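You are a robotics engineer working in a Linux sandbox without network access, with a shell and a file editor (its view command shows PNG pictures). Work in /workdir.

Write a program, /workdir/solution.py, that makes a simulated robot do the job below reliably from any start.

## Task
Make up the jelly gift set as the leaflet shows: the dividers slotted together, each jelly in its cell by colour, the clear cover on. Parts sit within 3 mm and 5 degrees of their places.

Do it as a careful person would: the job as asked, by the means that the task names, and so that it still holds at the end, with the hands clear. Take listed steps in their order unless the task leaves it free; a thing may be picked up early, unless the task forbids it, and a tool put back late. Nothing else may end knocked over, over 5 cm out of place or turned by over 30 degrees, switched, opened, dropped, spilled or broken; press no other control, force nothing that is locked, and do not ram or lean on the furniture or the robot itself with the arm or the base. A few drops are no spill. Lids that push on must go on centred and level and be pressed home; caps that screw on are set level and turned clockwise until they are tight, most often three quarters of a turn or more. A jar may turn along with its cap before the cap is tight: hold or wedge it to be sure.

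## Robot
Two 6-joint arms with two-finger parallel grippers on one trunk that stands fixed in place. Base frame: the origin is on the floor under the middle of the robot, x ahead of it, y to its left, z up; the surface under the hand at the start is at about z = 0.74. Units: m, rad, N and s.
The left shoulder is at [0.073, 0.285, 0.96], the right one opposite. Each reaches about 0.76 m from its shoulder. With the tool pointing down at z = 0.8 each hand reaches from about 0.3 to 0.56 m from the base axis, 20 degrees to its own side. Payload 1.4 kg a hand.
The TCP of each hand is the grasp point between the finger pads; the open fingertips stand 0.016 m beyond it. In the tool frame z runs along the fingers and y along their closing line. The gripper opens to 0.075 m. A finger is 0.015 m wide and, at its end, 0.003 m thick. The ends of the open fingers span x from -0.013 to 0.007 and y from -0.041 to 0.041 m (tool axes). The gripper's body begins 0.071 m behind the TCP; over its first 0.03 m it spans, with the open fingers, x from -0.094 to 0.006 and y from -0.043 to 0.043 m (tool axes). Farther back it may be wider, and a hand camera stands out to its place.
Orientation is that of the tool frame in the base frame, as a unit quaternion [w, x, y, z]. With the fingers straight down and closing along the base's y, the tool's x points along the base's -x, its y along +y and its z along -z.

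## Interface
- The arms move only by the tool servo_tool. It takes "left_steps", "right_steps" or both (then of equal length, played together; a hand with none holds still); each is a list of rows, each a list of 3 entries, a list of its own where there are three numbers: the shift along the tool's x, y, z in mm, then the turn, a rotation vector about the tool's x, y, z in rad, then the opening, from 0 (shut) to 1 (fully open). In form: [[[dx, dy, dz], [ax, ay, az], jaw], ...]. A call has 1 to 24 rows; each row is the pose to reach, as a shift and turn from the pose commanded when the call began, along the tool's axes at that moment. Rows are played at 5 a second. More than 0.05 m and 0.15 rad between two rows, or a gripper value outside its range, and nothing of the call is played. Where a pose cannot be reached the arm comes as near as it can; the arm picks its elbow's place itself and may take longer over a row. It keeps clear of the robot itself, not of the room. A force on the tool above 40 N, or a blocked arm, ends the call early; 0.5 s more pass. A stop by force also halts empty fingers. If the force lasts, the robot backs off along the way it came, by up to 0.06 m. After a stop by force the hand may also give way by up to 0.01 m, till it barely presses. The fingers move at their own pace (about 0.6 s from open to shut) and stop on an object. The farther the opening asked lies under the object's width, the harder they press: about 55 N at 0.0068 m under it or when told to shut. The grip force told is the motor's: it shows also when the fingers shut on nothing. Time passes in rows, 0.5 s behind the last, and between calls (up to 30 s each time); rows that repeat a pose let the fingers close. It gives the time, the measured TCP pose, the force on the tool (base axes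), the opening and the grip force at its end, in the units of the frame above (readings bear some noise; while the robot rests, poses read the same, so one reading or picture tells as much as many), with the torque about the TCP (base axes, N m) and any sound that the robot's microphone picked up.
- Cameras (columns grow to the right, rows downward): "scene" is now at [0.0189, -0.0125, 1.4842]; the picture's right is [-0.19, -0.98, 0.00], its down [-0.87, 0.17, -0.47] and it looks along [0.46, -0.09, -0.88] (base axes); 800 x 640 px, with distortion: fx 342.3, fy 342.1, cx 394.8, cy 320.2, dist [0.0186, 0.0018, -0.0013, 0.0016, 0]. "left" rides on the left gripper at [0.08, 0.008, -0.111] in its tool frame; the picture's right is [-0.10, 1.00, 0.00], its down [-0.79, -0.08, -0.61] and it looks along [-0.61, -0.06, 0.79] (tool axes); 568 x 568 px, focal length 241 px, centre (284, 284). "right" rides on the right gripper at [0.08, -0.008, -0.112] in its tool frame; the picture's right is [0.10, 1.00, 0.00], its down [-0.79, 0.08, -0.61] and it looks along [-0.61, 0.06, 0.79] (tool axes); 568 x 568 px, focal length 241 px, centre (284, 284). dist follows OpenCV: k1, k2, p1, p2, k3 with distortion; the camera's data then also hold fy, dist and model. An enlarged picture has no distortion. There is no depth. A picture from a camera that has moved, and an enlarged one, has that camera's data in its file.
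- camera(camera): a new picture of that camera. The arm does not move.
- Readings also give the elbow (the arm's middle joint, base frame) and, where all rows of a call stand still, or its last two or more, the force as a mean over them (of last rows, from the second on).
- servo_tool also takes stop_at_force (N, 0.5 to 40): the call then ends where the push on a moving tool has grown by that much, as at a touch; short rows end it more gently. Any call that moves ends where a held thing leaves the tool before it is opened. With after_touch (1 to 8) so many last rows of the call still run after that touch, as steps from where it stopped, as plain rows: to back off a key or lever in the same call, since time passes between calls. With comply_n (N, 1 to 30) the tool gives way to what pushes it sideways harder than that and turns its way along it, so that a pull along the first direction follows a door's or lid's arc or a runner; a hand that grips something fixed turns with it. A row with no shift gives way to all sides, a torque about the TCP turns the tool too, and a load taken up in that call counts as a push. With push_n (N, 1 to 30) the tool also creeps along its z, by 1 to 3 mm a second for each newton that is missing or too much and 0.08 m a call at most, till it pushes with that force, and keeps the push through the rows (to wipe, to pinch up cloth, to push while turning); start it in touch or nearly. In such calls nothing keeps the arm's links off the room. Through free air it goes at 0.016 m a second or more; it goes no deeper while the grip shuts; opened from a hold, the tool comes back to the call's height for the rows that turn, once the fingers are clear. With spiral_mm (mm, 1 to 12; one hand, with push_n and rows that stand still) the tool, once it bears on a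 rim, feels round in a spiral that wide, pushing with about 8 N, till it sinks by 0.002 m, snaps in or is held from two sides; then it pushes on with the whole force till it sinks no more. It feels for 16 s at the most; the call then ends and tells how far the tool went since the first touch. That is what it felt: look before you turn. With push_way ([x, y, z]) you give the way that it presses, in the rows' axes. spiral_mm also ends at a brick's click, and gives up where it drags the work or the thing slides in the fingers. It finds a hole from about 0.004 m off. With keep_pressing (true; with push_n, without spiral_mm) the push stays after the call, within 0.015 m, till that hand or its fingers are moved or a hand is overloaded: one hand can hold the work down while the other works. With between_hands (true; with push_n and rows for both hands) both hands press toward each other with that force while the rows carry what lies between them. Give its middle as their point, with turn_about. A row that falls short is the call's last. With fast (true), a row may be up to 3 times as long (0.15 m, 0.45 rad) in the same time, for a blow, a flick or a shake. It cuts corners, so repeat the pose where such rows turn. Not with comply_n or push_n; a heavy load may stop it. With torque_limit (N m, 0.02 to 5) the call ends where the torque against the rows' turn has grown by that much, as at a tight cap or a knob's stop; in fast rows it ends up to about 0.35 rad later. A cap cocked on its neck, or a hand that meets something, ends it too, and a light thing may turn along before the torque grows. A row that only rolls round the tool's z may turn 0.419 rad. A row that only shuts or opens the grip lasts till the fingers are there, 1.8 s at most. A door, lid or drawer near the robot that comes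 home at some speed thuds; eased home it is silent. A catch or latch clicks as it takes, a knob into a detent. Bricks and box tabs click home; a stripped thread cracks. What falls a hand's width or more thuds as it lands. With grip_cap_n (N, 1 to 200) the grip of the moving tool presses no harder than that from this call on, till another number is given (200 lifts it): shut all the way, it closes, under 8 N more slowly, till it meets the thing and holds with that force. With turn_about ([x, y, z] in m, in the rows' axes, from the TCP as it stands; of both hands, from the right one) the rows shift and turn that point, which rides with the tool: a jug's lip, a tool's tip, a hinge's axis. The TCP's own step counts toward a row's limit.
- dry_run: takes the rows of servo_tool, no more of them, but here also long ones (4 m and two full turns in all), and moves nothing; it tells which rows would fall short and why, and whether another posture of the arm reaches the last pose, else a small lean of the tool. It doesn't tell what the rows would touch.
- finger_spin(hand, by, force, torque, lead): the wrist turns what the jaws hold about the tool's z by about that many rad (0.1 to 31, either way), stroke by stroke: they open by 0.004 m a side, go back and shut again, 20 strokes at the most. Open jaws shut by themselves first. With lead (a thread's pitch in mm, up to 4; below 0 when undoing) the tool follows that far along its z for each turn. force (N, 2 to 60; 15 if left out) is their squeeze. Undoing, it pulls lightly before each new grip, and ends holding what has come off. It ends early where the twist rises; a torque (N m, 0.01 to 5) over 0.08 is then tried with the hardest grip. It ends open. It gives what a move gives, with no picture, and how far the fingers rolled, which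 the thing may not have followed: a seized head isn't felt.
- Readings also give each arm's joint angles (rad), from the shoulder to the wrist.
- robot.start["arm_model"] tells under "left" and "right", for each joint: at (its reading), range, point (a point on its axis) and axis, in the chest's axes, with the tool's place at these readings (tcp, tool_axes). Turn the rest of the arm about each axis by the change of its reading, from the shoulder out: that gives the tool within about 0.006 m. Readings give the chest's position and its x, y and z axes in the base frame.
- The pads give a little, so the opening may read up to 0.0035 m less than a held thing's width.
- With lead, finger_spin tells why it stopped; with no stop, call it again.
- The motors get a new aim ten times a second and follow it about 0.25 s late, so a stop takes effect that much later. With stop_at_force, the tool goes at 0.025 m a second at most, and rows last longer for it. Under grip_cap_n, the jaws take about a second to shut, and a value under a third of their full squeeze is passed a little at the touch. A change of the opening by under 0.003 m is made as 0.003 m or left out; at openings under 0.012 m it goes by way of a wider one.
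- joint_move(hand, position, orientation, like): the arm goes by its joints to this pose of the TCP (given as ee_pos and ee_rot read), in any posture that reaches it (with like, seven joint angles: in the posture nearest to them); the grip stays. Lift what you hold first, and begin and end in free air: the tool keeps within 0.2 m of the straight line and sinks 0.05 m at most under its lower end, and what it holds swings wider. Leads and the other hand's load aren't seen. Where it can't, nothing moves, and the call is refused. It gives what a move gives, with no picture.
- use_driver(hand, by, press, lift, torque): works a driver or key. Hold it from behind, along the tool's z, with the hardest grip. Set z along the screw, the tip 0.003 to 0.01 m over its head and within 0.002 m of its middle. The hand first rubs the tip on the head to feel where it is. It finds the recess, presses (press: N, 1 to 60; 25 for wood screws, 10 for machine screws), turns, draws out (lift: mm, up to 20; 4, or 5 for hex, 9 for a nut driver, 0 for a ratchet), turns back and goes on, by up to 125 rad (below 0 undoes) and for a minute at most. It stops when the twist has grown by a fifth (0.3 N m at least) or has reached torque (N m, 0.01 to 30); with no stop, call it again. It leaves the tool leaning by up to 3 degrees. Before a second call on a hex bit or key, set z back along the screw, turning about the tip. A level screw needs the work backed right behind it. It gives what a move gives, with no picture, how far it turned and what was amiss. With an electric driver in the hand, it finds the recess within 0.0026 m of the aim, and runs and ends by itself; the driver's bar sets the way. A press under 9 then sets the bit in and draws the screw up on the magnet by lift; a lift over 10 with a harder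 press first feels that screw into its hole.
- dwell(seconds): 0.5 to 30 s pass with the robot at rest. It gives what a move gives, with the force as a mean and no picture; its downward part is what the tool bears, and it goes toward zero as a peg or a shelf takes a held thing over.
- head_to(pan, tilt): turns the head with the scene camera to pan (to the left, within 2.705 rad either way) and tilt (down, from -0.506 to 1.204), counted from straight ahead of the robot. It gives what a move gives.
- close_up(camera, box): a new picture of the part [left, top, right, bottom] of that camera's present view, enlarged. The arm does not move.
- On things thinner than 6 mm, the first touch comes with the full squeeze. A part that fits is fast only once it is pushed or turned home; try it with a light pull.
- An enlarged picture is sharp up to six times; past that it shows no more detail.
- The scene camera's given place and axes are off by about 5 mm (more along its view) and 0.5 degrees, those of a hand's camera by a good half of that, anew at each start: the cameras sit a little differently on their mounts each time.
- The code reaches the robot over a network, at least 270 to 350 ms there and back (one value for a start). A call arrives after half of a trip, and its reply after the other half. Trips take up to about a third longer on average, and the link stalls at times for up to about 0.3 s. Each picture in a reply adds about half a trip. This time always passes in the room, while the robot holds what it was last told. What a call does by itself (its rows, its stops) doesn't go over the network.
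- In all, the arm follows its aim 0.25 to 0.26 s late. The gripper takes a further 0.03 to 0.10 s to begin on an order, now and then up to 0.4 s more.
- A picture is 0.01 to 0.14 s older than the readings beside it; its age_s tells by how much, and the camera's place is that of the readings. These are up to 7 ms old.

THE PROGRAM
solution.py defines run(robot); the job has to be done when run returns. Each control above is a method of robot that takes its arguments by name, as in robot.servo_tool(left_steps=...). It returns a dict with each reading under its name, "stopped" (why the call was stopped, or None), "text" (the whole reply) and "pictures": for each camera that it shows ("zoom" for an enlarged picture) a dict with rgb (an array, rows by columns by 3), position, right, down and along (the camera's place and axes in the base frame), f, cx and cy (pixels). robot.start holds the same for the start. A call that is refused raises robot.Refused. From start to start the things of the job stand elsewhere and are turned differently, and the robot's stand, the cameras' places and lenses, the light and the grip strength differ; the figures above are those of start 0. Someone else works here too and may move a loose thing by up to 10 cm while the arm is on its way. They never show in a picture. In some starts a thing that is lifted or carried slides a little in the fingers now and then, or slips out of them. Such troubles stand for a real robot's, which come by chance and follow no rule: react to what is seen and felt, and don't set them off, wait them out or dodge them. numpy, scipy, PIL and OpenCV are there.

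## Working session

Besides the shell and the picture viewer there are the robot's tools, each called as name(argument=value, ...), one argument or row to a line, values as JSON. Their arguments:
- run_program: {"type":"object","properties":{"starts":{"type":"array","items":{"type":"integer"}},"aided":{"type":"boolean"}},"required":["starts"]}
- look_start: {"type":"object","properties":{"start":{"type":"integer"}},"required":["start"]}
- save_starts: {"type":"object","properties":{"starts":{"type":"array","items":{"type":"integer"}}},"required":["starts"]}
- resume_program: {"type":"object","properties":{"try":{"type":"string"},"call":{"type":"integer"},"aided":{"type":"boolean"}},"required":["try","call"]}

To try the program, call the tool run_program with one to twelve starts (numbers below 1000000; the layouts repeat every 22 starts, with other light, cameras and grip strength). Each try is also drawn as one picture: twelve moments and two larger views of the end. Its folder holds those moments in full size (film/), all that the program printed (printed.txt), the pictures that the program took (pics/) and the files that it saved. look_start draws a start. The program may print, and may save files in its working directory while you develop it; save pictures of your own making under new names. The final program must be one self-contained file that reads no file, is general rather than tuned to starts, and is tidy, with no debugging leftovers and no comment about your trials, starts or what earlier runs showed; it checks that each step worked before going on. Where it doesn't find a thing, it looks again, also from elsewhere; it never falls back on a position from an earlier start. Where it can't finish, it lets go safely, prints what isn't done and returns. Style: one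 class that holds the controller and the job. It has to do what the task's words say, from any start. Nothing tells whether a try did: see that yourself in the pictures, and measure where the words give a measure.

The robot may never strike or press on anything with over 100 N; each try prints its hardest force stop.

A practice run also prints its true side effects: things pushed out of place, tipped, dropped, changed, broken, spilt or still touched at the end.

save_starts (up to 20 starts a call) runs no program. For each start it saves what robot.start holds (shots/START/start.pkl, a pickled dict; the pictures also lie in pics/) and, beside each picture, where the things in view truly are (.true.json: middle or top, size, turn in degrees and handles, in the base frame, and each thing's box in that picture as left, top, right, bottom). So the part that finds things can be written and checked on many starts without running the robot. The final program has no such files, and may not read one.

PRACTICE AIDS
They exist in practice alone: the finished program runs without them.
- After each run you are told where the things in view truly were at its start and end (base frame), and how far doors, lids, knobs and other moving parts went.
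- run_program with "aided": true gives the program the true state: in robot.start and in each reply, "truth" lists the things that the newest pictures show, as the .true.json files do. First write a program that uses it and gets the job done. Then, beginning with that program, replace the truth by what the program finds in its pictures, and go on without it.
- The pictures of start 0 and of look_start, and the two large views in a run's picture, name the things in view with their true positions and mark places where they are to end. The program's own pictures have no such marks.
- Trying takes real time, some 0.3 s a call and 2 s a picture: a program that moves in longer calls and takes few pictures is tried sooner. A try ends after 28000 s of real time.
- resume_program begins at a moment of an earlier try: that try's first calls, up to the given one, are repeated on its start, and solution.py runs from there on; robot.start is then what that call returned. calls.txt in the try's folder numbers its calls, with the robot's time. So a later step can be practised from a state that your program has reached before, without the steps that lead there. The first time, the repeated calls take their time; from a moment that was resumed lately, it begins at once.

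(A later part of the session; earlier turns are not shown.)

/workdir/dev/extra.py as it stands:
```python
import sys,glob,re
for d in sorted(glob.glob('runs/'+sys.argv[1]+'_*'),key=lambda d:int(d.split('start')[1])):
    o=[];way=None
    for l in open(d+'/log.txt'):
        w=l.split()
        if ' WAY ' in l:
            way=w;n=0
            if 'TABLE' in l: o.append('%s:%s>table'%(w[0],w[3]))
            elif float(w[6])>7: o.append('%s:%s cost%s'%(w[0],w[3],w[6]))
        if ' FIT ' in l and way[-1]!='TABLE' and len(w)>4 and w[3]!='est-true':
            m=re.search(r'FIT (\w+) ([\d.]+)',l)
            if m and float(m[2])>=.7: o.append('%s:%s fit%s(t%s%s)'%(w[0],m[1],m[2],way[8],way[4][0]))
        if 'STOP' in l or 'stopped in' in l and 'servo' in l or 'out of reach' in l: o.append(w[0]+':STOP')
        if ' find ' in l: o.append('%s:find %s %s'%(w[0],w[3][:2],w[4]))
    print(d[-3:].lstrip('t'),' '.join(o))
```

run_program(
  starts=[78,79,80,81,82,83,84,85,86,87,88,89],
  aided=true,
)

```text
start 78: the program ran to its end; ended at 875 s after 495 calls; force stops 0; side effects: none; picture: runs/027_start78/film.png
truly, at the start (base frame, m): wooden gift tray middle [0.524, -0.079, 0.757], turned -93.0 degrees; long divider middle [0.316, -0.01, 0.762], turned -75.0 degrees; long divider middle [0.351, -0.001, 0.762], turned -75.0 degrees; short divider middle [0.279, 0.246, 0.762], turned -92.0 degrees; short divider middle [0.315, 0.245, 0.762], turned -92.0 degrees; short divider middle [0.351, 0.244, 0.762], turned -92.0 degrees; orange jelly middle [0.322, -0.31, 0.762], turned -27.0 degrees; purple jelly middle [0.344, -0.206, 0.762], turned -66.0 degrees; green jelly middle [0.534, -0.252, 0.762], turned -101.0 degrees; pink jelly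 middle [0.324, -0.388, 0.762], turned 105.0 degrees; yellow jelly middle [0.627, -0.433, 0.762], turned -33.0 degrees; red jelly middle [0.652, -0.314, 0.762], turned -71.0 degrees; red jelly middle [0.447, -0.491, 0.762], turned -71.0 degrees; yellow jelly middle [0.5, -0.412, 0.762], turned 3.0 degrees; pink jelly middle [0.467, -0.255, 0.762], turned -94.0 degrees; green jelly middle [0.366, -0.5, 0.762], turned -2.0 degrees
truly, at the end (base frame, m): wooden gift tray middle [0.526, -0.079, 0.757], turned -93.0 degrees; long divider middle [0.552, -0.08, 0.76], turned -93.0 degrees; long divider middle [0.499, -0.077, 0.76], turned -93.0 degrees; short divider middle [0.523, -0.132, 0.76], turned 177.0 degrees; short divider middle [0.526, -0.079, 0.76], turned 177.0 degrees; short divider middle [0.528, -0.024, 0.76], turned -3.0 degrees; orange jelly middle [0.468, -0.156, 0.768], turned -68.0 degrees; purple jelly middle [0.47, -0.103, 0.768], turned 28.0 degrees; green jelly middle [0.578, -0.11, 0.768], turned -67.0 degrees; pink jelly middle [0.475, 0.004, 0.768], turned 87.0 degrees; yellow jelly middle [0.522, -0.159, 0.768], turned 23.0 degrees; red jelly middle [0.524, -0.106, 0.768], turned -29.0 degrees; red jelly middle [0.526, -0.053, 0.768], turned 0.0 degrees; yellow jelly middle [0.53, 0.002, 0.768], turned 51.0 degrees; pink jelly middle [0.575, -0.162, 0.768], turned -90.0 degrees; green jelly middle [0.474, -0.05, 0.768], turned 76.0 degrees
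[495] The gift set is made up.
calls 495, 874 s, cpu 133 s; found 21; misfits co0.19 sh0.08 sh0.16 sh0.10 lo0.04 lo0.15 or0.66 or0.21 pu0.40 pu0.20 gr0.50 gr0.51 pi0.39 pi0.29 ye0.14 ye0.31 re0.39 re0.21

start 79: the program ran to its end; ended at 967 s after 538 calls; force stops 0; side effects: none; picture: runs/027_start79/film.png
truly, at the start (base frame, m): wooden gift tray middle [0.633, -0.082, 0.757], turned 90.0 degrees; long divider middle [0.42, -0.053, 0.762], turned -116.0 degrees; long divider middle [0.452, -0.068, 0.762], turned -116.0 degrees; short divider middle [0.349, 0.166, 0.762], turned -76.0 degrees; short divider middle [0.384, 0.175, 0.762], turned -76.0 degrees; short divider middle [0.419, 0.184, 0.762], turned -76.0 degrees; orange jelly middle [0.414, -0.366, 0.762], turned -73.0 degrees; purple jelly middle [0.386, -0.236, 0.762], turned -89.0 degrees; green jelly middle [0.66, -0.254, 0.762], turned 4.0 degrees; pink jelly middle [0.344, -0.385, 0.762], turned 169.0 degrees; yellow jelly middle [0.595, -0.476, 0.762], turned 64.0 degrees; red jelly middle [0.588, -0.288, 0.762], turned -101.0 degrees; red jelly middle [0.42, -0.468, 0.762], turned -28.0 degrees; yellow jelly middle [0.511, -0.503, 0.762], turned -103.0 degrees; pink jelly middle [0.503, -0.276, 0.762], turned -98.0 degrees; green jelly middle [0.44, -0.549, 0.762], turned 168.0 degrees
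truly, at the end (base frame, m): wooden gift tray middle [0.598, -0.066, 0.757], turned 66.0 degrees; long divider middle [0.573, -0.055, 0.76], turned -114.0 degrees; long divider middle [0.623, -0.077, 0.76], turned -114.0 degrees; short divider middle [0.598, -0.066, 0.76], turned 156.0 degrees; short divider middle [0.577, -0.116, 0.76], turned 156.0 degrees; short divider middle [0.62, -0.017, 0.76], turned -24.0 degrees; orange jelly middle [0.516, -0.119, 0.768], turned -44.0 degrees; purple jelly middle [0.539, -0.07, 0.768], turned -143.0 degrees; green jelly middle [0.56, -0.018, 0.768], turned 18.0 degrees; pink jelly middle [0.583, 0.029, 0.768], turned 137.0 degrees; yellow jelly middle [0.63, 0.008, 0.768], turned 108.0 degrees; red jelly middle [0.609, -0.042, 0.768], turned -80.0 degrees; red jelly middle [0.588, -0.092, 0.768], turned -30.0 degrees; yellow jelly middle [0.565, -0.141, 0.768], turned -60.0 degrees; pink jelly middle [0.614, -0.162, 0.768], turned -100.0 degrees; green jelly middle [0.635, -0.114, 0.768], turned -104.0 degrees
[538] The gift set is made up.
calls 538, 965 s, cpu 143 s; found 21; misfits co0.19 sh0.07 sh0.14 sh0.14 lo0.10 lo0.08 or0.15 or0.28 pu0.32 pu0.36 gr0.58 gr0.59 pi0.64 pi0.21 ye0.16 ye0.33 re0.48 re0.35

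start 80: the program ran to its end; ended at 860 s after 479 calls; force stops 0; side effects: none; picture: runs/027_start80/film.png
truly, at the start (base frame, m): wooden gift tray middle [0.537, -0.103, 0.757], turned -90.0 degrees; long divider middle [0.308, -0.03, 0.762], turned -69.0 degrees; long divider middle [0.341, -0.017, 0.762], turned -69.0 degrees; short divider middle [0.322, 0.207, 0.762], turned -88.0 degrees; short divider middle [0.358, 0.209, 0.762], turned -88.0 degrees; short divider middle [0.394, 0.21, 0.762], turned -88.0 degrees; orange jelly middle [0.294, -0.367, 0.762], turned -76.0 degrees; purple jelly middle [0.332, -0.272, 0.762], turned 109.0 degrees; green jelly middle [0.51, -0.32, 0.762], turned -117.0 degrees; pink jelly middle [0.321, -0.461, 0.762], turned -83.0 degrees; yellow jelly middle [0.538, -0.455, 0.762], turned -79.0 degrees; red jelly middle [0.641, -0.402, 0.762], turned -66.0 degrees; red jelly middle [0.431, -0.541, 0.762], turned -103.0 degrees; yellow jelly middle [0.442, -0.461, 0.762], turned -111.0 degrees; pink jelly middle [0.426, -0.294, 0.762], turned -100.0 degrees; green jelly middle [0.353, -0.544, 0.762], turned -99.0 degrees
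truly, at the end (base frame, m): wooden gift tray middle [0.496, -0.083, 0.757], turned -89.0 degrees; long divider middle [0.523, -0.083, 0.76], turned -89.0 degrees; long divider middle [0.469, -0.083, 0.76], turned -89.0 degrees; short divider middle [0.496, -0.083, 0.76], turned -179.0 degrees; short divider middle [0.496, -0.029, 0.76], turned 1.0 degrees; short divider middle [0.497, -0.137, 0.76], turned -179.0 degrees; orange jelly middle [0.548, -0.001, 0.768], turned -91.0 degrees; purple jelly middle [0.442, -0.112, 0.768], turned 71.0 degrees; green jelly middle [0.55, -0.109, 0.768], turned -72.0 degrees; pink jelly middle [0.441, -0.002, 0.768], turned 7.0 degrees; yellow jelly middle [0.497, -0.164, 0.768], turned -19.0 degrees; red jelly middle [0.496, -0.11, 0.768], turned -14.0 degrees; red jelly middle [0.497, -0.056, 0.768], turned -21.0 degrees; yellow jelly middle [0.495, -0.002, 0.768], turned -73.0 degrees; pink jelly middle [0.551, -0.162, 0.768], turned -93.0 degrees; green jelly middle [0.442, -0.056, 0.768], turned -16.0 degrees
[479] The gift set is made up.
calls 479, 859 s, cpu 127 s; found 21; misfits co0.25 sh0.15 sh0.20 sh0.17 lo0.03 lo0.04 or0.74 or0.17 pu0.48 pu0.46 gr0.22 gr0.19 pi0.23 pi0.45 ye0.24 ye0.30 re0.26 re0.37

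start 81: the program ran to its end; ended at 855 s after 474 calls; force stops 0; side effects: none; picture: runs/027_start81/film.png
truly, at the start (base frame, m): wooden gift tray middle [0.491, -0.043, 0.757], turned -93.0 degrees; long divider middle [0.312, -0.037, 0.762], turned -89.0 degrees; long divider middle [0.348, -0.036, 0.762], turned -89.0 degrees; short divider middle [0.287, 0.269, 0.762], turned -84.0 degrees; short divider middle [0.323, 0.273, 0.762], turned -84.0 degrees; short divider middle [0.359, 0.277, 0.762], turned -84.0 degrees; orange jelly middle [0.413, -0.327, 0.762], turned -89.0 degrees; purple jelly middle [0.329, -0.266, 0.762], turned 20.0 degrees; green jelly middle [0.648, -0.113, 0.762], turned 178.0 degrees; pink jelly middle [0.324, -0.362, 0.762], turned -65.0 degrees; yellow jelly middle [0.708, -0.414, 0.762], turned 139.0 degrees; red jelly middle [0.641, -0.251, 0.762], turned 2.0 degrees; red jelly middle [0.425, -0.499, 0.762], turned -104.0 degrees; yellow jelly middle [0.447, -0.416, 0.762], turned -92.0 degrees; pink jelly middle [0.479, -0.232, 0.762], turned 64.0 degrees; green jelly middle [0.344, -0.445, 0.762], turned -108.0 degrees
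truly, at the end (base frame, m): wooden gift tray middle [0.49, -0.043, 0.757], turned -93.0 degrees; long divider middle [0.462, -0.041, 0.76], turned -93.0 degrees; long divider middle [0.516, -0.044, 0.76], turned -93.0 degrees; short divider middle [0.49, -0.043, 0.76], turned -3.0 degrees; short divider middle [0.492, 0.011, 0.76], turned -3.0 degrees; short divider middle [0.486, -0.097, 0.76], turned -3.0 degrees; orange jelly middle [0.432, -0.121, 0.768], turned -41.0 degrees; purple jelly middle [0.435, -0.067, 0.768], turned -54.0 degrees; green jelly middle [0.437, -0.013, 0.768], turned -156.0 degrees; pink jelly middle [0.539, -0.127, 0.768], turned -166.0 degrees; yellow jelly middle [0.486, -0.124, 0.768], turned -166.0 degrees; red jelly middle [0.488, -0.07, 0.768], turned 42.0 degrees; red jelly middle [0.491, -0.017, 0.768], turned -33.0 degrees; yellow jelly middle [0.494, 0.037, 0.768], turned 8.0 degrees; pink jelly middle [0.441, 0.041, 0.768], turned -76.0 degrees; green jelly middle [0.542, -0.073, 0.768], turned 30.0 degrees
[474] The gift set is made up.
calls 474, 854 s, cpu 128 s; found 21; misfits co0.38 sh0.16 sh0.15 sh0.10 lo0.14 lo0.10 or0.26 or0.49 pu0.48 pu0.31 gr0.11 gr0.22 pi0.18 pi0.52 ye0.38 ye0.19 re0.24 re0.16

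start 82: the program ran to its end; ended at 909 s after 521 calls; force stops 0; side effects: none; picture: runs/027_start82/film.png
truly, at the start (base frame, m): wooden gift tray middle [0.602, -0.032, 0.757], turned -84.0 degrees; long divider middle [0.332, -0.036, 0.762], turned -88.0 degrees; long divider middle [0.368, -0.034, 0.762], turned -88.0 degrees; short divider middle [0.365, 0.178, 0.762], turned -87.0 degrees; short divider middle [0.401, 0.18, 0.762], turned -87.0 degrees; short divider middle [0.437, 0.182, 0.762], turned -87.0 degrees; orange jelly middle [0.352, -0.303, 0.762], turned -23.0 degrees; purple jelly middle [0.381, -0.217, 0.762], turned 19.0 degrees; green jelly middle [0.613, -0.231, 0.762], turned -139.0 degrees; pink jelly middle [0.396, -0.389, 0.762], turned -97.0 degrees; yellow jelly middle [0.692, -0.287, 0.762], turned -114.0 degrees; red jelly middle [0.748, -0.378, 0.762], turned 3.0 degrees; red jelly middle [0.491, -0.509, 0.762], turned 10.0 degrees; yellow jelly middle [0.511, -0.414, 0.762], turned -65.0 degrees; pink jelly middle [0.454, -0.215, 0.762], turned -76.0 degrees; green jelly middle [0.407, -0.519, 0.762], turned -55.0 degrees
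truly, at the end (base frame, m): wooden gift tray middle [0.574, -0.025, 0.757], turned -109.0 degrees; long divider middle [0.549, -0.016, 0.76], turned -109.0 degrees; long divider middle [0.6, -0.034, 0.76], turned -109.0 degrees; short divider middle [0.591, 0.026, 0.76], turned -19.0 degrees; short divider middle [0.574, -0.025, 0.76], turned -18.0 degrees; short divider middle [0.557, -0.076, 0.76], turned -18.0 degrees; orange jelly middle [0.651, 0.033, 0.768], turned 19.0 degrees; purple jelly middle [0.515, -0.033, 0.768], turned 90.0 degrees; green jelly middle [0.531, 0.018, 0.768], turned -120.0 degrees; pink jelly middle [0.55, 0.069, 0.768], turned 5.0 degrees; yellow jelly middle [0.548, -0.101, 0.768], turned -87.0 degrees; red jelly middle [0.564, -0.051, 0.768], turned 23.0 degrees; red jelly middle [0.584, 0.0, 0.768], turned 89.0 degrees; yellow jelly middle [0.599, 0.052, 0.768], turned 7.0 degrees; pink jelly middle [0.599, -0.12, 0.768], turned -12.0 degrees; green jelly middle [0.616, -0.069, 0.768], turned -43.0 degrees
[521] The gift set is made up.
calls 521, 908 s, cpu 136 s; found 21; misfits co0.36 sh0.06 sh0.05 sh0.08 lo0.13 lo0.08 or0.60 or0.21 pu0.41 pu0.19 gr0.35 gr0.15 pi0.29 pi0.42 ye0.19 ye0.36 re0.61 re0.58

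start 83: the program ran to its end; ended at 857 s after 480 calls; force stops 0; side effects: none; picture: runs/027_start83/film.png
truly, at the start (base frame, m): wooden gift tray middle [0.52, -0.135, 0.757], turned -83.0 degrees; long divider middle [0.338, -0.051, 0.762], turned -96.0 degrees; long divider middle [0.374, -0.054, 0.762], turned -96.0 degrees; short divider middle [0.286, 0.167, 0.762], turned -94.0 degrees; short divider middle [0.322, 0.165, 0.762], turned -94.0 degrees; short divider middle [0.358, 0.162, 0.762], turned -94.0 degrees; orange jelly middle [0.366, -0.422, 0.762], turned -76.0 degrees; purple jelly middle [0.339, -0.257, 0.762], turned -95.0 degrees; green jelly middle [0.635, -0.341, 0.762], turned -43.0 degrees; pink jelly middle [0.299, -0.499, 0.762], turned -79.0 degrees; yellow jelly middle [0.626, -0.507, 0.762], turned 60.0 degrees; red jelly middle [0.552, -0.366, 0.762], turned -164.0 degrees; red jelly middle [0.455, -0.595, 0.762], turned -153.0 degrees; yellow jelly middle [0.505, -0.521, 0.762], turned -2.0 degrees; pink jelly middle [0.393, -0.344, 0.762], turned -108.0 degrees; green jelly middle [0.432, -0.498, 0.762], turned -124.0 degrees
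truly, at the end (base frame, m): wooden gift tray middle [0.519, -0.135, 0.757], turned -83.0 degrees; long divider middle [0.546, -0.131, 0.76], turned 97.0 degrees; long divider middle [0.492, -0.138, 0.76], turned -83.0 degrees; short divider middle [0.513, -0.081, 0.76], turned -173.0 degrees; short divider middle [0.519, -0.135, 0.76], turned -173.0 degrees; short divider middle [0.525, -0.188, 0.76], turned -173.0 degrees; orange jelly middle [0.561, -0.049, 0.768], turned -69.0 degrees; purple jelly middle [0.469, -0.167, 0.768], turned -140.0 degrees; green jelly middle [0.462, -0.115, 0.768], turned 17.0 degrees; pink jelly middle [0.456, -0.061, 0.768], turned -147.0 degrees; yellow jelly middle [0.528, -0.215, 0.768], turned 134.0 degrees; red jelly middle [0.523, -0.163, 0.768], turned -105.0 degrees; red jelly middle [0.516, -0.108, 0.768], turned -63.0 degrees; yellow jelly middle [0.509, -0.054, 0.768], turned 50.0 degrees; pink jelly middle [0.581, -0.21, 0.768], turned 12.0 degrees; green jelly middle [0.576, -0.155, 0.768], turned -42.0 degrees
[480] Not done: orange
calls 480, 855 s, cpu 128 s; found 21; misfits co0.35 sh0.19 sh0.04 sh0.15 lo0.11 lo0.10 or0.22 or0.87 pu0.31 pu0.16 gr0.28 gr0.35 pi0.72 pi0.45 ye0.15 ye0.15 re0.23 re0.53

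start 84: the program ran to its end; ended at 1034 s after 582 calls; force stops 0; side effects: none; picture: runs/027_start84/film.png
truly, at the start (base frame, m): wooden gift tray middle [0.551, -0.011, 0.757], turned -94.0 degrees; long divider middle [0.354, -0.042, 0.762], turned -99.0 degrees; long divider middle [0.39, -0.048, 0.762], turned -99.0 degrees; short divider middle [0.348, 0.253, 0.762], turned -81.0 degrees; short divider middle [0.383, 0.258, 0.762], turned -81.0 degrees; short divider middle [0.419, 0.264, 0.762], turned -81.0 degrees; orange jelly middle [0.349, -0.28, 0.762], turned -104.0 degrees; purple jelly middle [0.388, -0.206, 0.762], turned -95.0 degrees; green jelly middle [0.701, -0.226, 0.762], turned 111.0 degrees; pink jelly middle [0.421, -0.395, 0.762], turned -105.0 degrees; yellow jelly middle [0.697, -0.336, 0.762], turned -154.0 degrees; red jelly middle [0.611, -0.197, 0.762], turned -69.0 degrees; red jelly middle [0.584, -0.326, 0.762], turned -117.0 degrees; yellow jelly middle [0.504, -0.382, 0.762], turned -58.0 degrees; pink jelly middle [0.53, -0.196, 0.762], turned 162.0 degrees; green jelly middle [0.341, -0.397, 0.762], turned -65.0 degrees
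truly, at the end (base frame, m): wooden gift tray middle [0.521, -0.003, 0.757], turned -108.0 degrees; long divider middle [0.496, 0.005, 0.76], turned -109.0 degrees; long divider middle [0.547, -0.012, 0.76], turned -109.0 degrees; short divider middle [0.538, 0.048, 0.76], turned -19.0 degrees; short divider middle [0.521, -0.003, 0.76], turned -19.0 degrees; short divider middle [0.504, -0.054, 0.76], turned -18.0 degrees; orange jelly middle [0.445, -0.062, 0.768], turned 131.0 degrees; purple jelly middle [0.462, -0.012, 0.768], turned -144.0 degrees; green jelly middle [0.48, 0.04, 0.768], turned 128.0 degrees; pink jelly middle [0.548, -0.097, 0.768], turned -4.0 degrees; yellow jelly middle [0.495, -0.081, 0.768], turned -113.0 degrees; red jelly middle [0.513, -0.029, 0.768], turned -49.0 degrees; red jelly middle [0.53, 0.022, 0.768], turned -91.0 degrees; yellow jelly middle [0.549, 0.073, 0.768], turned -63.0 degrees; pink jelly middle [0.497, 0.089, 0.768], turned -159.0 degrees; green jelly middle [0.564, -0.047, 0.768], turned -92.0 degrees
[375] the red is not where it should be
[420] the right arm was stopped on its way: stopped in row 10 (right hand): the held thing left the tool; the commanded pose is now the measured one
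[582] The gift set is made up.
calls 582, 1033 s, cpu 153 s; found 21; misfits co0.19 sh0.20 sh0.11 sh0.12 lo0.15 lo0.10 or0.37 or0.44 pu0.72 pu0.22 gr0.48 gr0.39 pi0.75 pi0.19 ye0.45 ye0.32 re0.20 re0.17

start 85: the program ran to its end; ended at 827 s after 483 calls; force stops 0; side effects: none; picture: runs/027_start85/film.png
truly, at the start (base frame, m): wooden gift tray middle [0.489, -0.059, 0.757], turned -83.0 degrees; long divider middle [0.267, -0.043, 0.762], turned -111.0 degrees; long divider middle [0.301, -0.056, 0.762], turned -111.0 degrees; short divider middle [0.247, 0.238, 0.762], turned -107.0 degrees; short divider middle [0.282, 0.227, 0.762], turned -107.0 degrees; short divider middle [0.316, 0.217, 0.762], turned -107.0 degrees; orange jelly middle [0.314, -0.311, 0.762], turned -96.0 degrees; purple jelly middle [0.299, -0.206, 0.762], turned 70.0 degrees; green jelly middle [0.57, -0.318, 0.762], turned 176.0 degrees; pink jelly middle [0.259, -0.403, 0.762], turned 57.0 degrees; yellow jelly middle [0.484, -0.484, 0.762], turned -176.0 degrees; red jelly middle [0.502, -0.234, 0.762], turned -91.0 degrees; red jelly middle [0.402, -0.495, 0.762], turned -179.0 degrees; yellow jelly middle [0.348, -0.404, 0.762], turned -145.0 degrees; pink jelly middle [0.381, -0.25, 0.762], turned -101.0 degrees; green jelly middle [0.265, -0.478, 0.762], turned 178.0 degrees
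truly, at the end (base frame, m): wooden gift tray middle [0.486, -0.06, 0.757], turned -83.0 degrees; long divider middle [0.459, -0.063, 0.76], turned -83.0 degrees; long divider middle [0.513, -0.057, 0.76], turned -83.0 degrees; short divider middle [0.48, -0.006, 0.76], turned -173.0 degrees; short divider middle [0.486, -0.06, 0.76], turned -173.0 degrees; short divider middle [0.493, -0.113, 0.76], turned -173.0 degrees; orange jelly middle [0.531, 0.027, 0.768], turned -112.0 degrees; purple jelly middle [0.436, -0.092, 0.768], turned 18.0 degrees; green jelly middle [0.542, -0.08, 0.768], turned -125.0 degrees; pink jelly middle [0.422, 0.014, 0.768], turned -138.0 degrees; yellow jelly middle [0.476, 0.02, 0.768], turned -116.0 degrees; red jelly middle [0.49, -0.086, 0.768], turned -46.0 degrees; red jelly middle [0.482, -0.033, 0.768], turned -126.0 degrees; yellow jelly middle [0.496, -0.141, 0.768], turned -122.0 degrees; pink jelly middle [0.549, -0.133, 0.768], turned -116.0 degrees; green jelly middle [0.429, -0.04, 0.768], turned -167.0 degrees
[483] The gift set is made up.
calls 483, 826 s, cpu 130 s; found 21; misfits co0.39 sh0.06 sh0.15 sh0.06 lo0.11 lo0.10 or0.22 or0.17 pu0.43 pu0.32 gr0.21 gr0.49 pi0.26 pi0.43 ye0.19 ye0.33 re0.18 re0.24

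start 86: the program ran to its end; ended at 1309 s after 619 calls; force stops 0; side effects: none; picture: runs/027_start86/film.png
truly, at the start (base frame, m): wooden gift tray middle [0.533, 0.014, 0.757], turned -93.0 degrees; long divider middle [0.312, -0.032, 0.762], turned -106.0 degrees; long divider middle [0.346, -0.041, 0.762], turned -106.0 degrees; short divider middle [0.295, 0.307, 0.762], turned -94.0 degrees; short divider middle [0.331, 0.304, 0.762], turned -94.0 degrees; short divider middle [0.367, 0.301, 0.762], turned -94.0 degrees; orange jelly middle [0.291, -0.221, 0.762], turned -89.0 degrees; purple jelly middle [0.365, -0.194, 0.762], turned -86.0 degrees; green jelly middle [0.628, -0.194, 0.762], turned 42.0 degrees; pink jelly middle [0.334, -0.307, 0.762], turned -55.0 degrees; yellow jelly middle [0.634, -0.3, 0.762], turned -135.0 degrees; red jelly middle [0.539, -0.291, 0.762], turned -66.0 degrees; red jelly middle [0.372, -0.387, 0.762], turned -98.0 degrees; yellow jelly middle [0.446, -0.365, 0.762], turned -55.0 degrees; pink jelly middle [0.544, -0.182, 0.762], turned -93.0 degrees; green jelly middle [0.357, -0.468, 0.762], turned -35.0 degrees
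truly, at the end (base frame, m): wooden gift tray middle [0.502, 0.03, 0.757], turned -92.0 degrees; long divider middle [0.529, 0.029, 0.76], turned -92.0 degrees; long divider middle [0.475, 0.031, 0.76], turned -92.0 degrees; short divider middle [0.504, 0.084, 0.76], turned 178.0 degrees; short divider middle [0.502, 0.03, 0.76], turned 178.0 degrees; short divider middle [0.5, -0.023, 0.76], turned 178.0 degrees; orange jelly middle [0.291, -0.221, 0.762], turned -89.0 degrees; purple jelly middle [0.555, 0.056, 0.768], turned -74.0 degrees; green jelly middle [0.448, 0.059, 0.768], turned 76.0 degrees; pink jelly middle [0.451, 0.112, 0.768], turned -81.0 degrees; yellow jelly middle [0.499, -0.052, 0.768], turned -93.0 degrees; red jelly middle [0.503, 0.057, 0.768], turned 6.0 degrees; red jelly middle [0.501, 0.003, 0.768], turned -109.0 degrees; yellow jelly middle [0.504, 0.111, 0.768], turned -59.0 degrees; pink jelly middle [0.553, -0.053, 0.768], turned -67.0 degrees; green jelly middle [0.554, 0.0, 0.768], turned -23.0 degrees
[424] there is no way to place the orange
[439] there is no way to place the orange
[451] there is no way to place the orange
[463] there is no way to place the orange
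[475] there is no way to place the orange
[487] there is no way to place the orange
[499] there is no way to place the orange
[511] there is no way to place the orange
[523] there is no way to place the orange
[535] there is no way to place the orange
[547] there is no way to place the orange
[559] there is no way to place the orange
[571] there is no way to place the orange
[583] there is no way to place the orange
[595] there is no way to place the orange
[607] there is no way to place the orange
[619] Not done: orange, cover
calls 619, 1309 s, cpu 172 s; found 20; misfits co87.32 sh0.11 sh0.15 sh0.14 lo0.06 lo0.11 or0.22 pu0.71 pu0.50 gr0.56 gr0.21 pi0.27 pi0.22 ye0.19 ye0.27 re0.21 re0.26

start 87: the program ran to its end; ended at 893 s after 492 calls; force stops 0; side effects: none; picture: runs/027_start87/film.png
truly, at the start (base frame, m): wooden gift tray middle [0.488, -0.037, 0.757], turned -85.0 degrees; long divider middle [0.298, -0.066, 0.762], turned -82.0 degrees; long divider middle [0.334, -0.061, 0.762], turned -82.0 degrees; short divider middle [0.301, 0.213, 0.762], turned -84.0 degrees; short divider middle [0.337, 0.217, 0.762], turned -84.0 degrees; short divider middle [0.373, 0.22, 0.762], turned -84.0 degrees; orange jelly middle [0.362, -0.326, 0.762], turned 146.0 degrees; purple jelly middle [0.328, -0.243, 0.762], turned 32.0 degrees; green jelly middle [0.649, -0.248, 0.762], turned 177.0 degrees; pink jelly middle [0.284, -0.401, 0.762], turned -92.0 degrees; yellow jelly middle [0.648, -0.42, 0.762], turned 170.0 degrees; red jelly middle [0.542, -0.333, 0.762], turned 142.0 degrees; red jelly middle [0.427, -0.497, 0.762], turned -100.0 degrees; yellow jelly middle [0.511, -0.418, 0.762], turned -130.0 degrees; pink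 jelly middle [0.448, -0.235, 0.762], turned 30.0 degrees; green jelly middle [0.311, -0.483, 0.762], turned -112.0 degrees
truly, at the end (base frame, m): wooden gift tray middle [0.486, -0.038, 0.757], turned -85.0 degrees; long divider middle [0.459, -0.04, 0.76], turned -85.0 degrees; long divider middle [0.513, -0.035, 0.76], turned -85.0 degrees; short divider middle [0.491, -0.092, 0.76], turned -175.0 degrees; short divider middle [0.486, -0.037, 0.76], turned 5.0 degrees; short divider middle [0.481, 0.016, 0.76], turned 5.0 degrees; orange jelly middle [0.532, 0.048, 0.768], turned 136.0 degrees; purple jelly middle [0.435, -0.07, 0.768], turned 59.0 degrees; green jelly middle [0.43, -0.017, 0.768], turned -141.0 degrees; pink jelly middle [0.425, 0.038, 0.768], turned 108.0 degrees; yellow jelly middle [0.493, -0.119, 0.768], turned -125.0 degrees; red jelly middle [0.488, -0.065, 0.768], turned -160.0 degrees; red jelly middle [0.483, -0.01, 0.768], turned -43.0 degrees; yellow jelly middle [0.479, 0.042, 0.768], turned -72.0 degrees; pink jelly middle [0.547, -0.114, 0.768], turned 35.0 degrees; green jelly middle [0.542, -0.06, 0.768], turned -92.0 degrees
[492] The gift set is made up.
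calls 492, 892 s, cpu 126 s; found 21; misfits co0.26 sh0.14 sh0.14 sh0.15 lo0.05 lo0.06 or0.18 or0.56 pu0.20 pu0.38 gr0.19 gr0.48 pi0.27 pi0.18 ye0.43 ye0.11 re0.18 re0.34

start 88: the program ran to its end; ended at 984 s after 545 calls; force stops 0; side effects: none; picture: runs/027_start88/film.png
truly, at the start (base frame, m): wooden gift tray middle [0.502, -0.044, 0.757], turned -88.0 degrees; long divider middle [0.313, -0.007, 0.762], turned -106.0 degrees; long divider middle [0.348, -0.017, 0.762], turned -106.0 degrees; short divider middle [0.287, 0.225, 0.762], turned -93.0 degrees; short divider middle [0.323, 0.223, 0.762], turned -93.0 degrees; short divider middle [0.359, 0.221, 0.762], turned -93.0 degrees; orange jelly middle [0.293, -0.324, 0.762], turned -162.0 degrees; purple jelly middle [0.354, -0.224, 0.762], turned -70.0 degrees; green jelly middle [0.572, -0.207, 0.762], turned -87.0 degrees; pink jelly middle [0.337, -0.397, 0.762], turned -96.0 degrees; yellow jelly middle [0.642, -0.363, 0.762], turned -149.0 degrees; red jelly middle [0.65, -0.15, 0.762], turned -72.0 degrees; red jelly middle [0.454, -0.479, 0.762], turned -89.0 degrees; yellow jelly middle [0.482, -0.409, 0.762], turned -88.0 degrees; pink jelly middle [0.468, -0.259, 0.762], turned -85.0 degrees; green jelly middle [0.355, -0.467, 0.762], turned 99.0 degrees
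truly, at the end (base frame, m): wooden gift tray middle [0.501, -0.044, 0.757], turned -87.0 degrees; long divider middle [0.474, -0.046, 0.76], turned -87.0 degrees; long divider middle [0.528, -0.043, 0.76], turned -87.0 degrees; short divider middle [0.501, -0.044, 0.76], turned -177.0 degrees; short divider middle [0.498, 0.01, 0.76], turned 2.0 degrees; short divider middle [0.504, -0.098, 0.76], turned -178.0 degrees; orange jelly middle [0.451, -0.127, 0.768], turned 171.0 degrees; purple jelly middle [0.447, -0.074, 0.768], turned 23.0 degrees; green jelly middle [0.445, -0.019, 0.768], turned -47.0 degrees; pink jelly middle [0.444, 0.034, 0.768], turned -10.0 degrees; yellow jelly middle [0.505, -0.125, 0.768], turned -93.0 degrees; red jelly middle [0.502, -0.072, 0.768], turned -39.0 degrees; red jelly middle [0.5, -0.018, 0.768], turned -39.0 degrees; yellow jelly middle [0.498, 0.036, 0.768], turned -46.0 degrees; pink jelly middle [0.558, -0.122, 0.768], turned -45.0 degrees; green jelly middle [0.557, -0.069, 0.768], turned -123.0 degrees
[283] the right arm was stopped on its way: stopped in row 9 (right hand): the held thing left the tool; the commanded pose is now the measured one
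[320] the red doesn't come up: stopped in row 7 (right hand): the held thing left the tool; the commanded pose is now the measured one
[545] The gift set is made up.
calls 545, 982 s, cpu 144 s; found 21; misfits co0.14 sh0.05 sh0.17 sh0.05 lo0.17 lo0.10 or0.32 or0.69 pu0.40 pu0.55 gr0.20 gr0.29 pi0.60 pi0.37 ye0.58 ye0.12 re0.36 re0.44

start 89: the program ran to its end; ended at 1044 s after 583 calls; force stops 0; side effects: none; picture: runs/027_start89/film.png
truly, at the start (base frame, m): wooden gift tray middle [0.585, -0.025, 0.757], turned -86.0 degrees; long divider middle [0.362, -0.061, 0.762], turned -103.0 degrees; long divider middle [0.397, -0.069, 0.762], turned -103.0 degrees; short divider middle [0.346, 0.237, 0.762], turned -87.0 degrees; short divider middle [0.382, 0.239, 0.762], turned -87.0 degrees; short divider middle [0.417, 0.241, 0.762], turned -87.0 degrees; orange jelly middle [0.343, -0.314, 0.762], turned -106.0 degrees; purple jelly middle [0.401, -0.242, 0.762], turned -95.0 degrees; green jelly middle [0.605, -0.208, 0.762], turned -40.0 degrees; pink jelly middle [0.403, -0.393, 0.762], turned -84.0 degrees; yellow jelly middle [0.724, -0.37, 0.762], turned 83.0 degrees; red jelly middle [0.564, -0.304, 0.762], turned 120.0 degrees; red jelly middle [0.486, -0.468, 0.762], turned -80.0 degrees; yellow jelly middle [0.566, -0.395, 0.762], turned -102.0 degrees; pink jelly middle [0.467, -0.249, 0.762], turned -84.0 degrees; green jelly middle [0.411, -0.485, 0.762], turned -7.0 degrees
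truly, at the end (base frame, m): wooden gift tray middle [0.573, -0.014, 0.757], turned -78.0 degrees; long divider middle [0.599, -0.008, 0.76], turned -78.0 degrees; long divider middle [0.547, -0.019, 0.76], turned -78.0 degrees; short divider middle [0.562, 0.04, 0.76], turned 12.0 degrees; short divider middle [0.584, -0.067, 0.76], turned -168.0 degrees; short divider middle [0.573, -0.014, 0.76], turned 12.0 degrees; orange jelly middle [0.538, -0.102, 0.768], turned 27.0 degrees; purple jelly middle [0.62, 0.023, 0.768], turned -75.0 degrees; green jelly middle [0.63, -0.029, 0.768], turned 25.0 degrees; pink jelly middle [0.503, 0.054, 0.768], turned -72.0 degrees; yellow jelly middle [0.59, -0.093, 0.768], turned 148.0 degrees; red jelly middle [0.566, 0.012, 0.768], turned -176.0 degrees; red jelly middle [0.578, -0.04, 0.768], turned 30.0 degrees; yellow jelly middle [0.556, 0.065, 0.768], turned -37.0 degrees; pink jelly middle [0.642, -0.082, 0.768], turned 11.0 degrees; green jelly middle [0.515, 0.002, 0.768], turned 133.0 degrees
[583] The gift set is made up.
calls 583, 1043 s, cpu 155 s; found 21; misfits co0.43 sh0.17 sh0.13 sh0.10 lo0.06 lo0.07 or0.70 or0.44 pu0.17 pu0.30 gr0.33 gr0.37 pi0.16 pi0.32 ye0.23 ye0.15 re0.14 re0.27
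```

```bash
cd /workdir && python3 dev/check.py 027; python3 dev/extra.py 027; grep -n "SURVEY" runs/027_start86/log.txt | head -5; W=150 dev/L 027_start86 0 30
```

```text
027_start78 15 jellies max 1.7 1.5 med 1.0 dividers 1.4 tilt 0 | ways 18
027_start79 15 jellies max 1.9 1.8 med 1.2 dividers 1.2 tilt 0 | ways 19
027_start80 15 jellies max 1.5 1.2 med 0.8 dividers 0.9 tilt 0 | ways 19
027_start81 15 jellies max 1.0 0.9 med 0.6 dividers 1.2 tilt 0 | ways 18
027_start82 15 jellies max 1.4 1.3 med 0.9 dividers 0.6 tilt 0 | ways 19
027_start83 15 jellies max 2.0 1.9 med 0.8 dividers 0.8 tilt 0 | ways 18
027_start84 15 jellies max 3.1 2.9 med 1.4 dividers 0.8 tilt 0 | ways 22
027_start85 15 jellies max 1.4 1.3 med 0.8 dividers 0.7 tilt 0 | ways 18
027_start86 15 jellies max 231.0 2.1 med 0.9 dividers 1.0 tilt 0 | ways 17
027_start87 15 jellies max 1.3 1.2 med 0.5 dividers 1.0 tilt 0 | ways 18
027_start88 15 jellies max 1.5 1.5 med 1.1 dividers 0.6 tilt 0 | ways 20
027_start89 15 jellies max 2.6 1.4 med 0.7 dividers 1.2 tilt 0 | ways 19
78 
79 31:tray>table
80 30:tray>table
81 
82 33:tray>table
83 
84 34:tray>table 382:find re 1 420:STOP 428:find ye 1
85 
86 44:tray>table
87 
88 283:STOP 291:find ye 1 320:STOP 328:find re 1
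89 33:tray>table
5:  6   14s SURVEY missing ['orange']
499:429  783s SURVEY missing ['orange']
511:441  815s SURVEY missing ['orange']
523:453  848s SURVEY missing ['orange']
535:465  881s SURVEY missing ['orange']
1 servo l 24 (-71.9 338.8 -152.7) F(-2 -1 -3) w75.0 
2 servo l 2 (-0.0 0.1 0.1) F(-0 -0 -0) w75.0 
3 servo r 24 (139.4 -292.3 -77.4) F(0 0 -2) w75.0 
4 servo r 2 (-0.1 -0.1 0.0) F(-0 0 0) w75.0 
6 SURVEY missing ['orange']
7 servo l 18 (-49.0 -252.1 295.5) F(-3 1 -1) w75.0 
8 see l tr68
9 tips 0.8
10 servo l 13 (-48.8 -38.9 26.5) F(-1 -0 0) w75.0 
11 see l tr68
12 tips 0.71
13 servo l 23 (-46.0 65.4 27.1) F(-3 2 -2) w75.0 
14 see l tr70
15 tips 0.76
16 servo l 19 (30.4 -75.9 7.2) F(2 -2 0) w75.0 
17 see l tr69
18 tips 0.69
19 servo l 20 (35.4 233.2 -326.5) F(0 1 0) w75.0 
20 servo r 24 (-148.8 325.1 285.4) F(-3 -2 -1) w75.0 
21 servo r 3 (-6.5 26.4 9.2) F(-2 -2 -0) w75.0 
22 see r tr52
23 tips 0.82
24 servo r 12 (-72.7 54.3 23.2) F(-3 -1 -2) w75.0 
25 see r tr60
26 tips 0.72
27 servo r 23 (-46.2 -70.7 27.7) F(-4 -2 -1) w75.0 
28 see r tr70
29 tips 0.72
30 servo r 19 (21.6 83.0 -5.5) F(-1 -1 0) w75.0 
```

View /workdir/runs/027_start86/film.png

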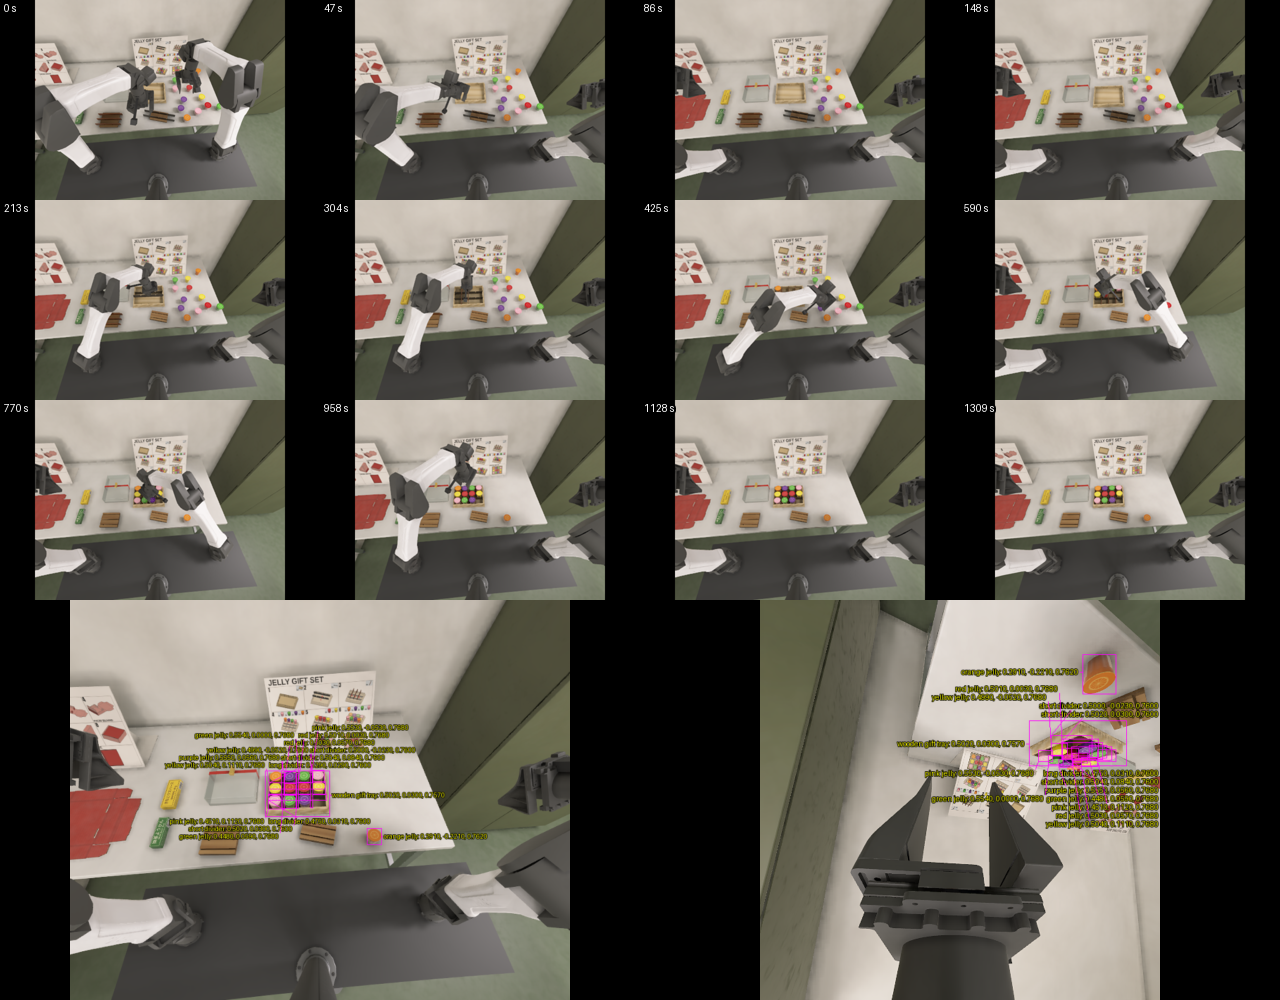

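```bash
cd /workdir && cat dev/p1.py; ls runs/027_start86/pics | head -8
```

```text
exec(open('/workdir/dev/off.py').read())
def scored(kind,sights):
    names,height,length,width=PATCHES[kind]
    image=np.max([from_above(sum(t[n] for n in names),v,c,height) for v,c,t in sights],axis=0)
    st=np.arange(-21,22)*CELL;x,y=np.meshgrid(st,st,indexing='ij');b=np.hypot(x,y)-length;i,a=(b>-.014)&(b<0),(b>.003)&(b<.012)
    best=cv2.filter2D(image,-1,i/i.sum()-a/a.sum(),borderType=cv2.BORDER_CONSTANT);pk=(best==ndimage.maximum_filter(best,17))&(best>.15)
    o=np.argsort(-best[pk]);return best[pk][o],GRID[pk][o]
def sights_at(d,k):
    R=pickle.load(open(d+'/rec.pkl','rb'));files=[f for f in sorted(glob.glob(d+'/pics/*.png'),key=lambda f:int(os.path.basename(f).split('_')[0])) if not os.path.basename(f).startswith('000')];f=0;S=[]
    for j,(n,kw,r) in enumerate(R[1:],1):
        for c,p in r['pictures'].items():
            if n=='close_up' and kw['camera']=='scene' and j in k: v=view_of(dict(p,rgb=cv2.imread(files[f])[...,::-1]));S.append((v,v.stated,tints_of(v)))
            f+=1
    return S
def surveys(d): return [int(l.split()[0]) for l in open(d+'/log.txt') if 'SURVEY' in l]
if __name__=='__main__':
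  T={c:[] for c in JELLY_RGB};Fa={c:[] for c in JELLY_RGB}
  for d in sorted(glob.glob('runs/02[24]_*')):
    k=surveys(d)[0];S=sights_at(d,(k-1,k))
    for c in JELLY_RGB:
        s,p=scored(c,S);T[c]+=list(s[:2]);Fa[c]+=list(s[2:3])
  for c in T: print(c,'true min',np.sort(T[c])[:3].round(2),'false max',np.sort(Fa[c])[::-1][:5].round(2))
  for d,ks,c in(('026_start66',(97,98),'pink'),('026_start54',(95,96),'yellow'),('024_start67',(240,241),'orange'),('018_start51',(350,351),'red'),('026_start49',(85,86),'yellow')):
    S=sights_at('runs/'+d,ks);print(d,len(S),*([(round(float(a),2),b.round(2).tolist()) for a,b in zip(*scored(c,S))] if S else []))
000_left.json
000_left.png
000_right.json
000_right.png
000_scene.json
000_scene.png
007_zoom.json
007_zoom.png
```

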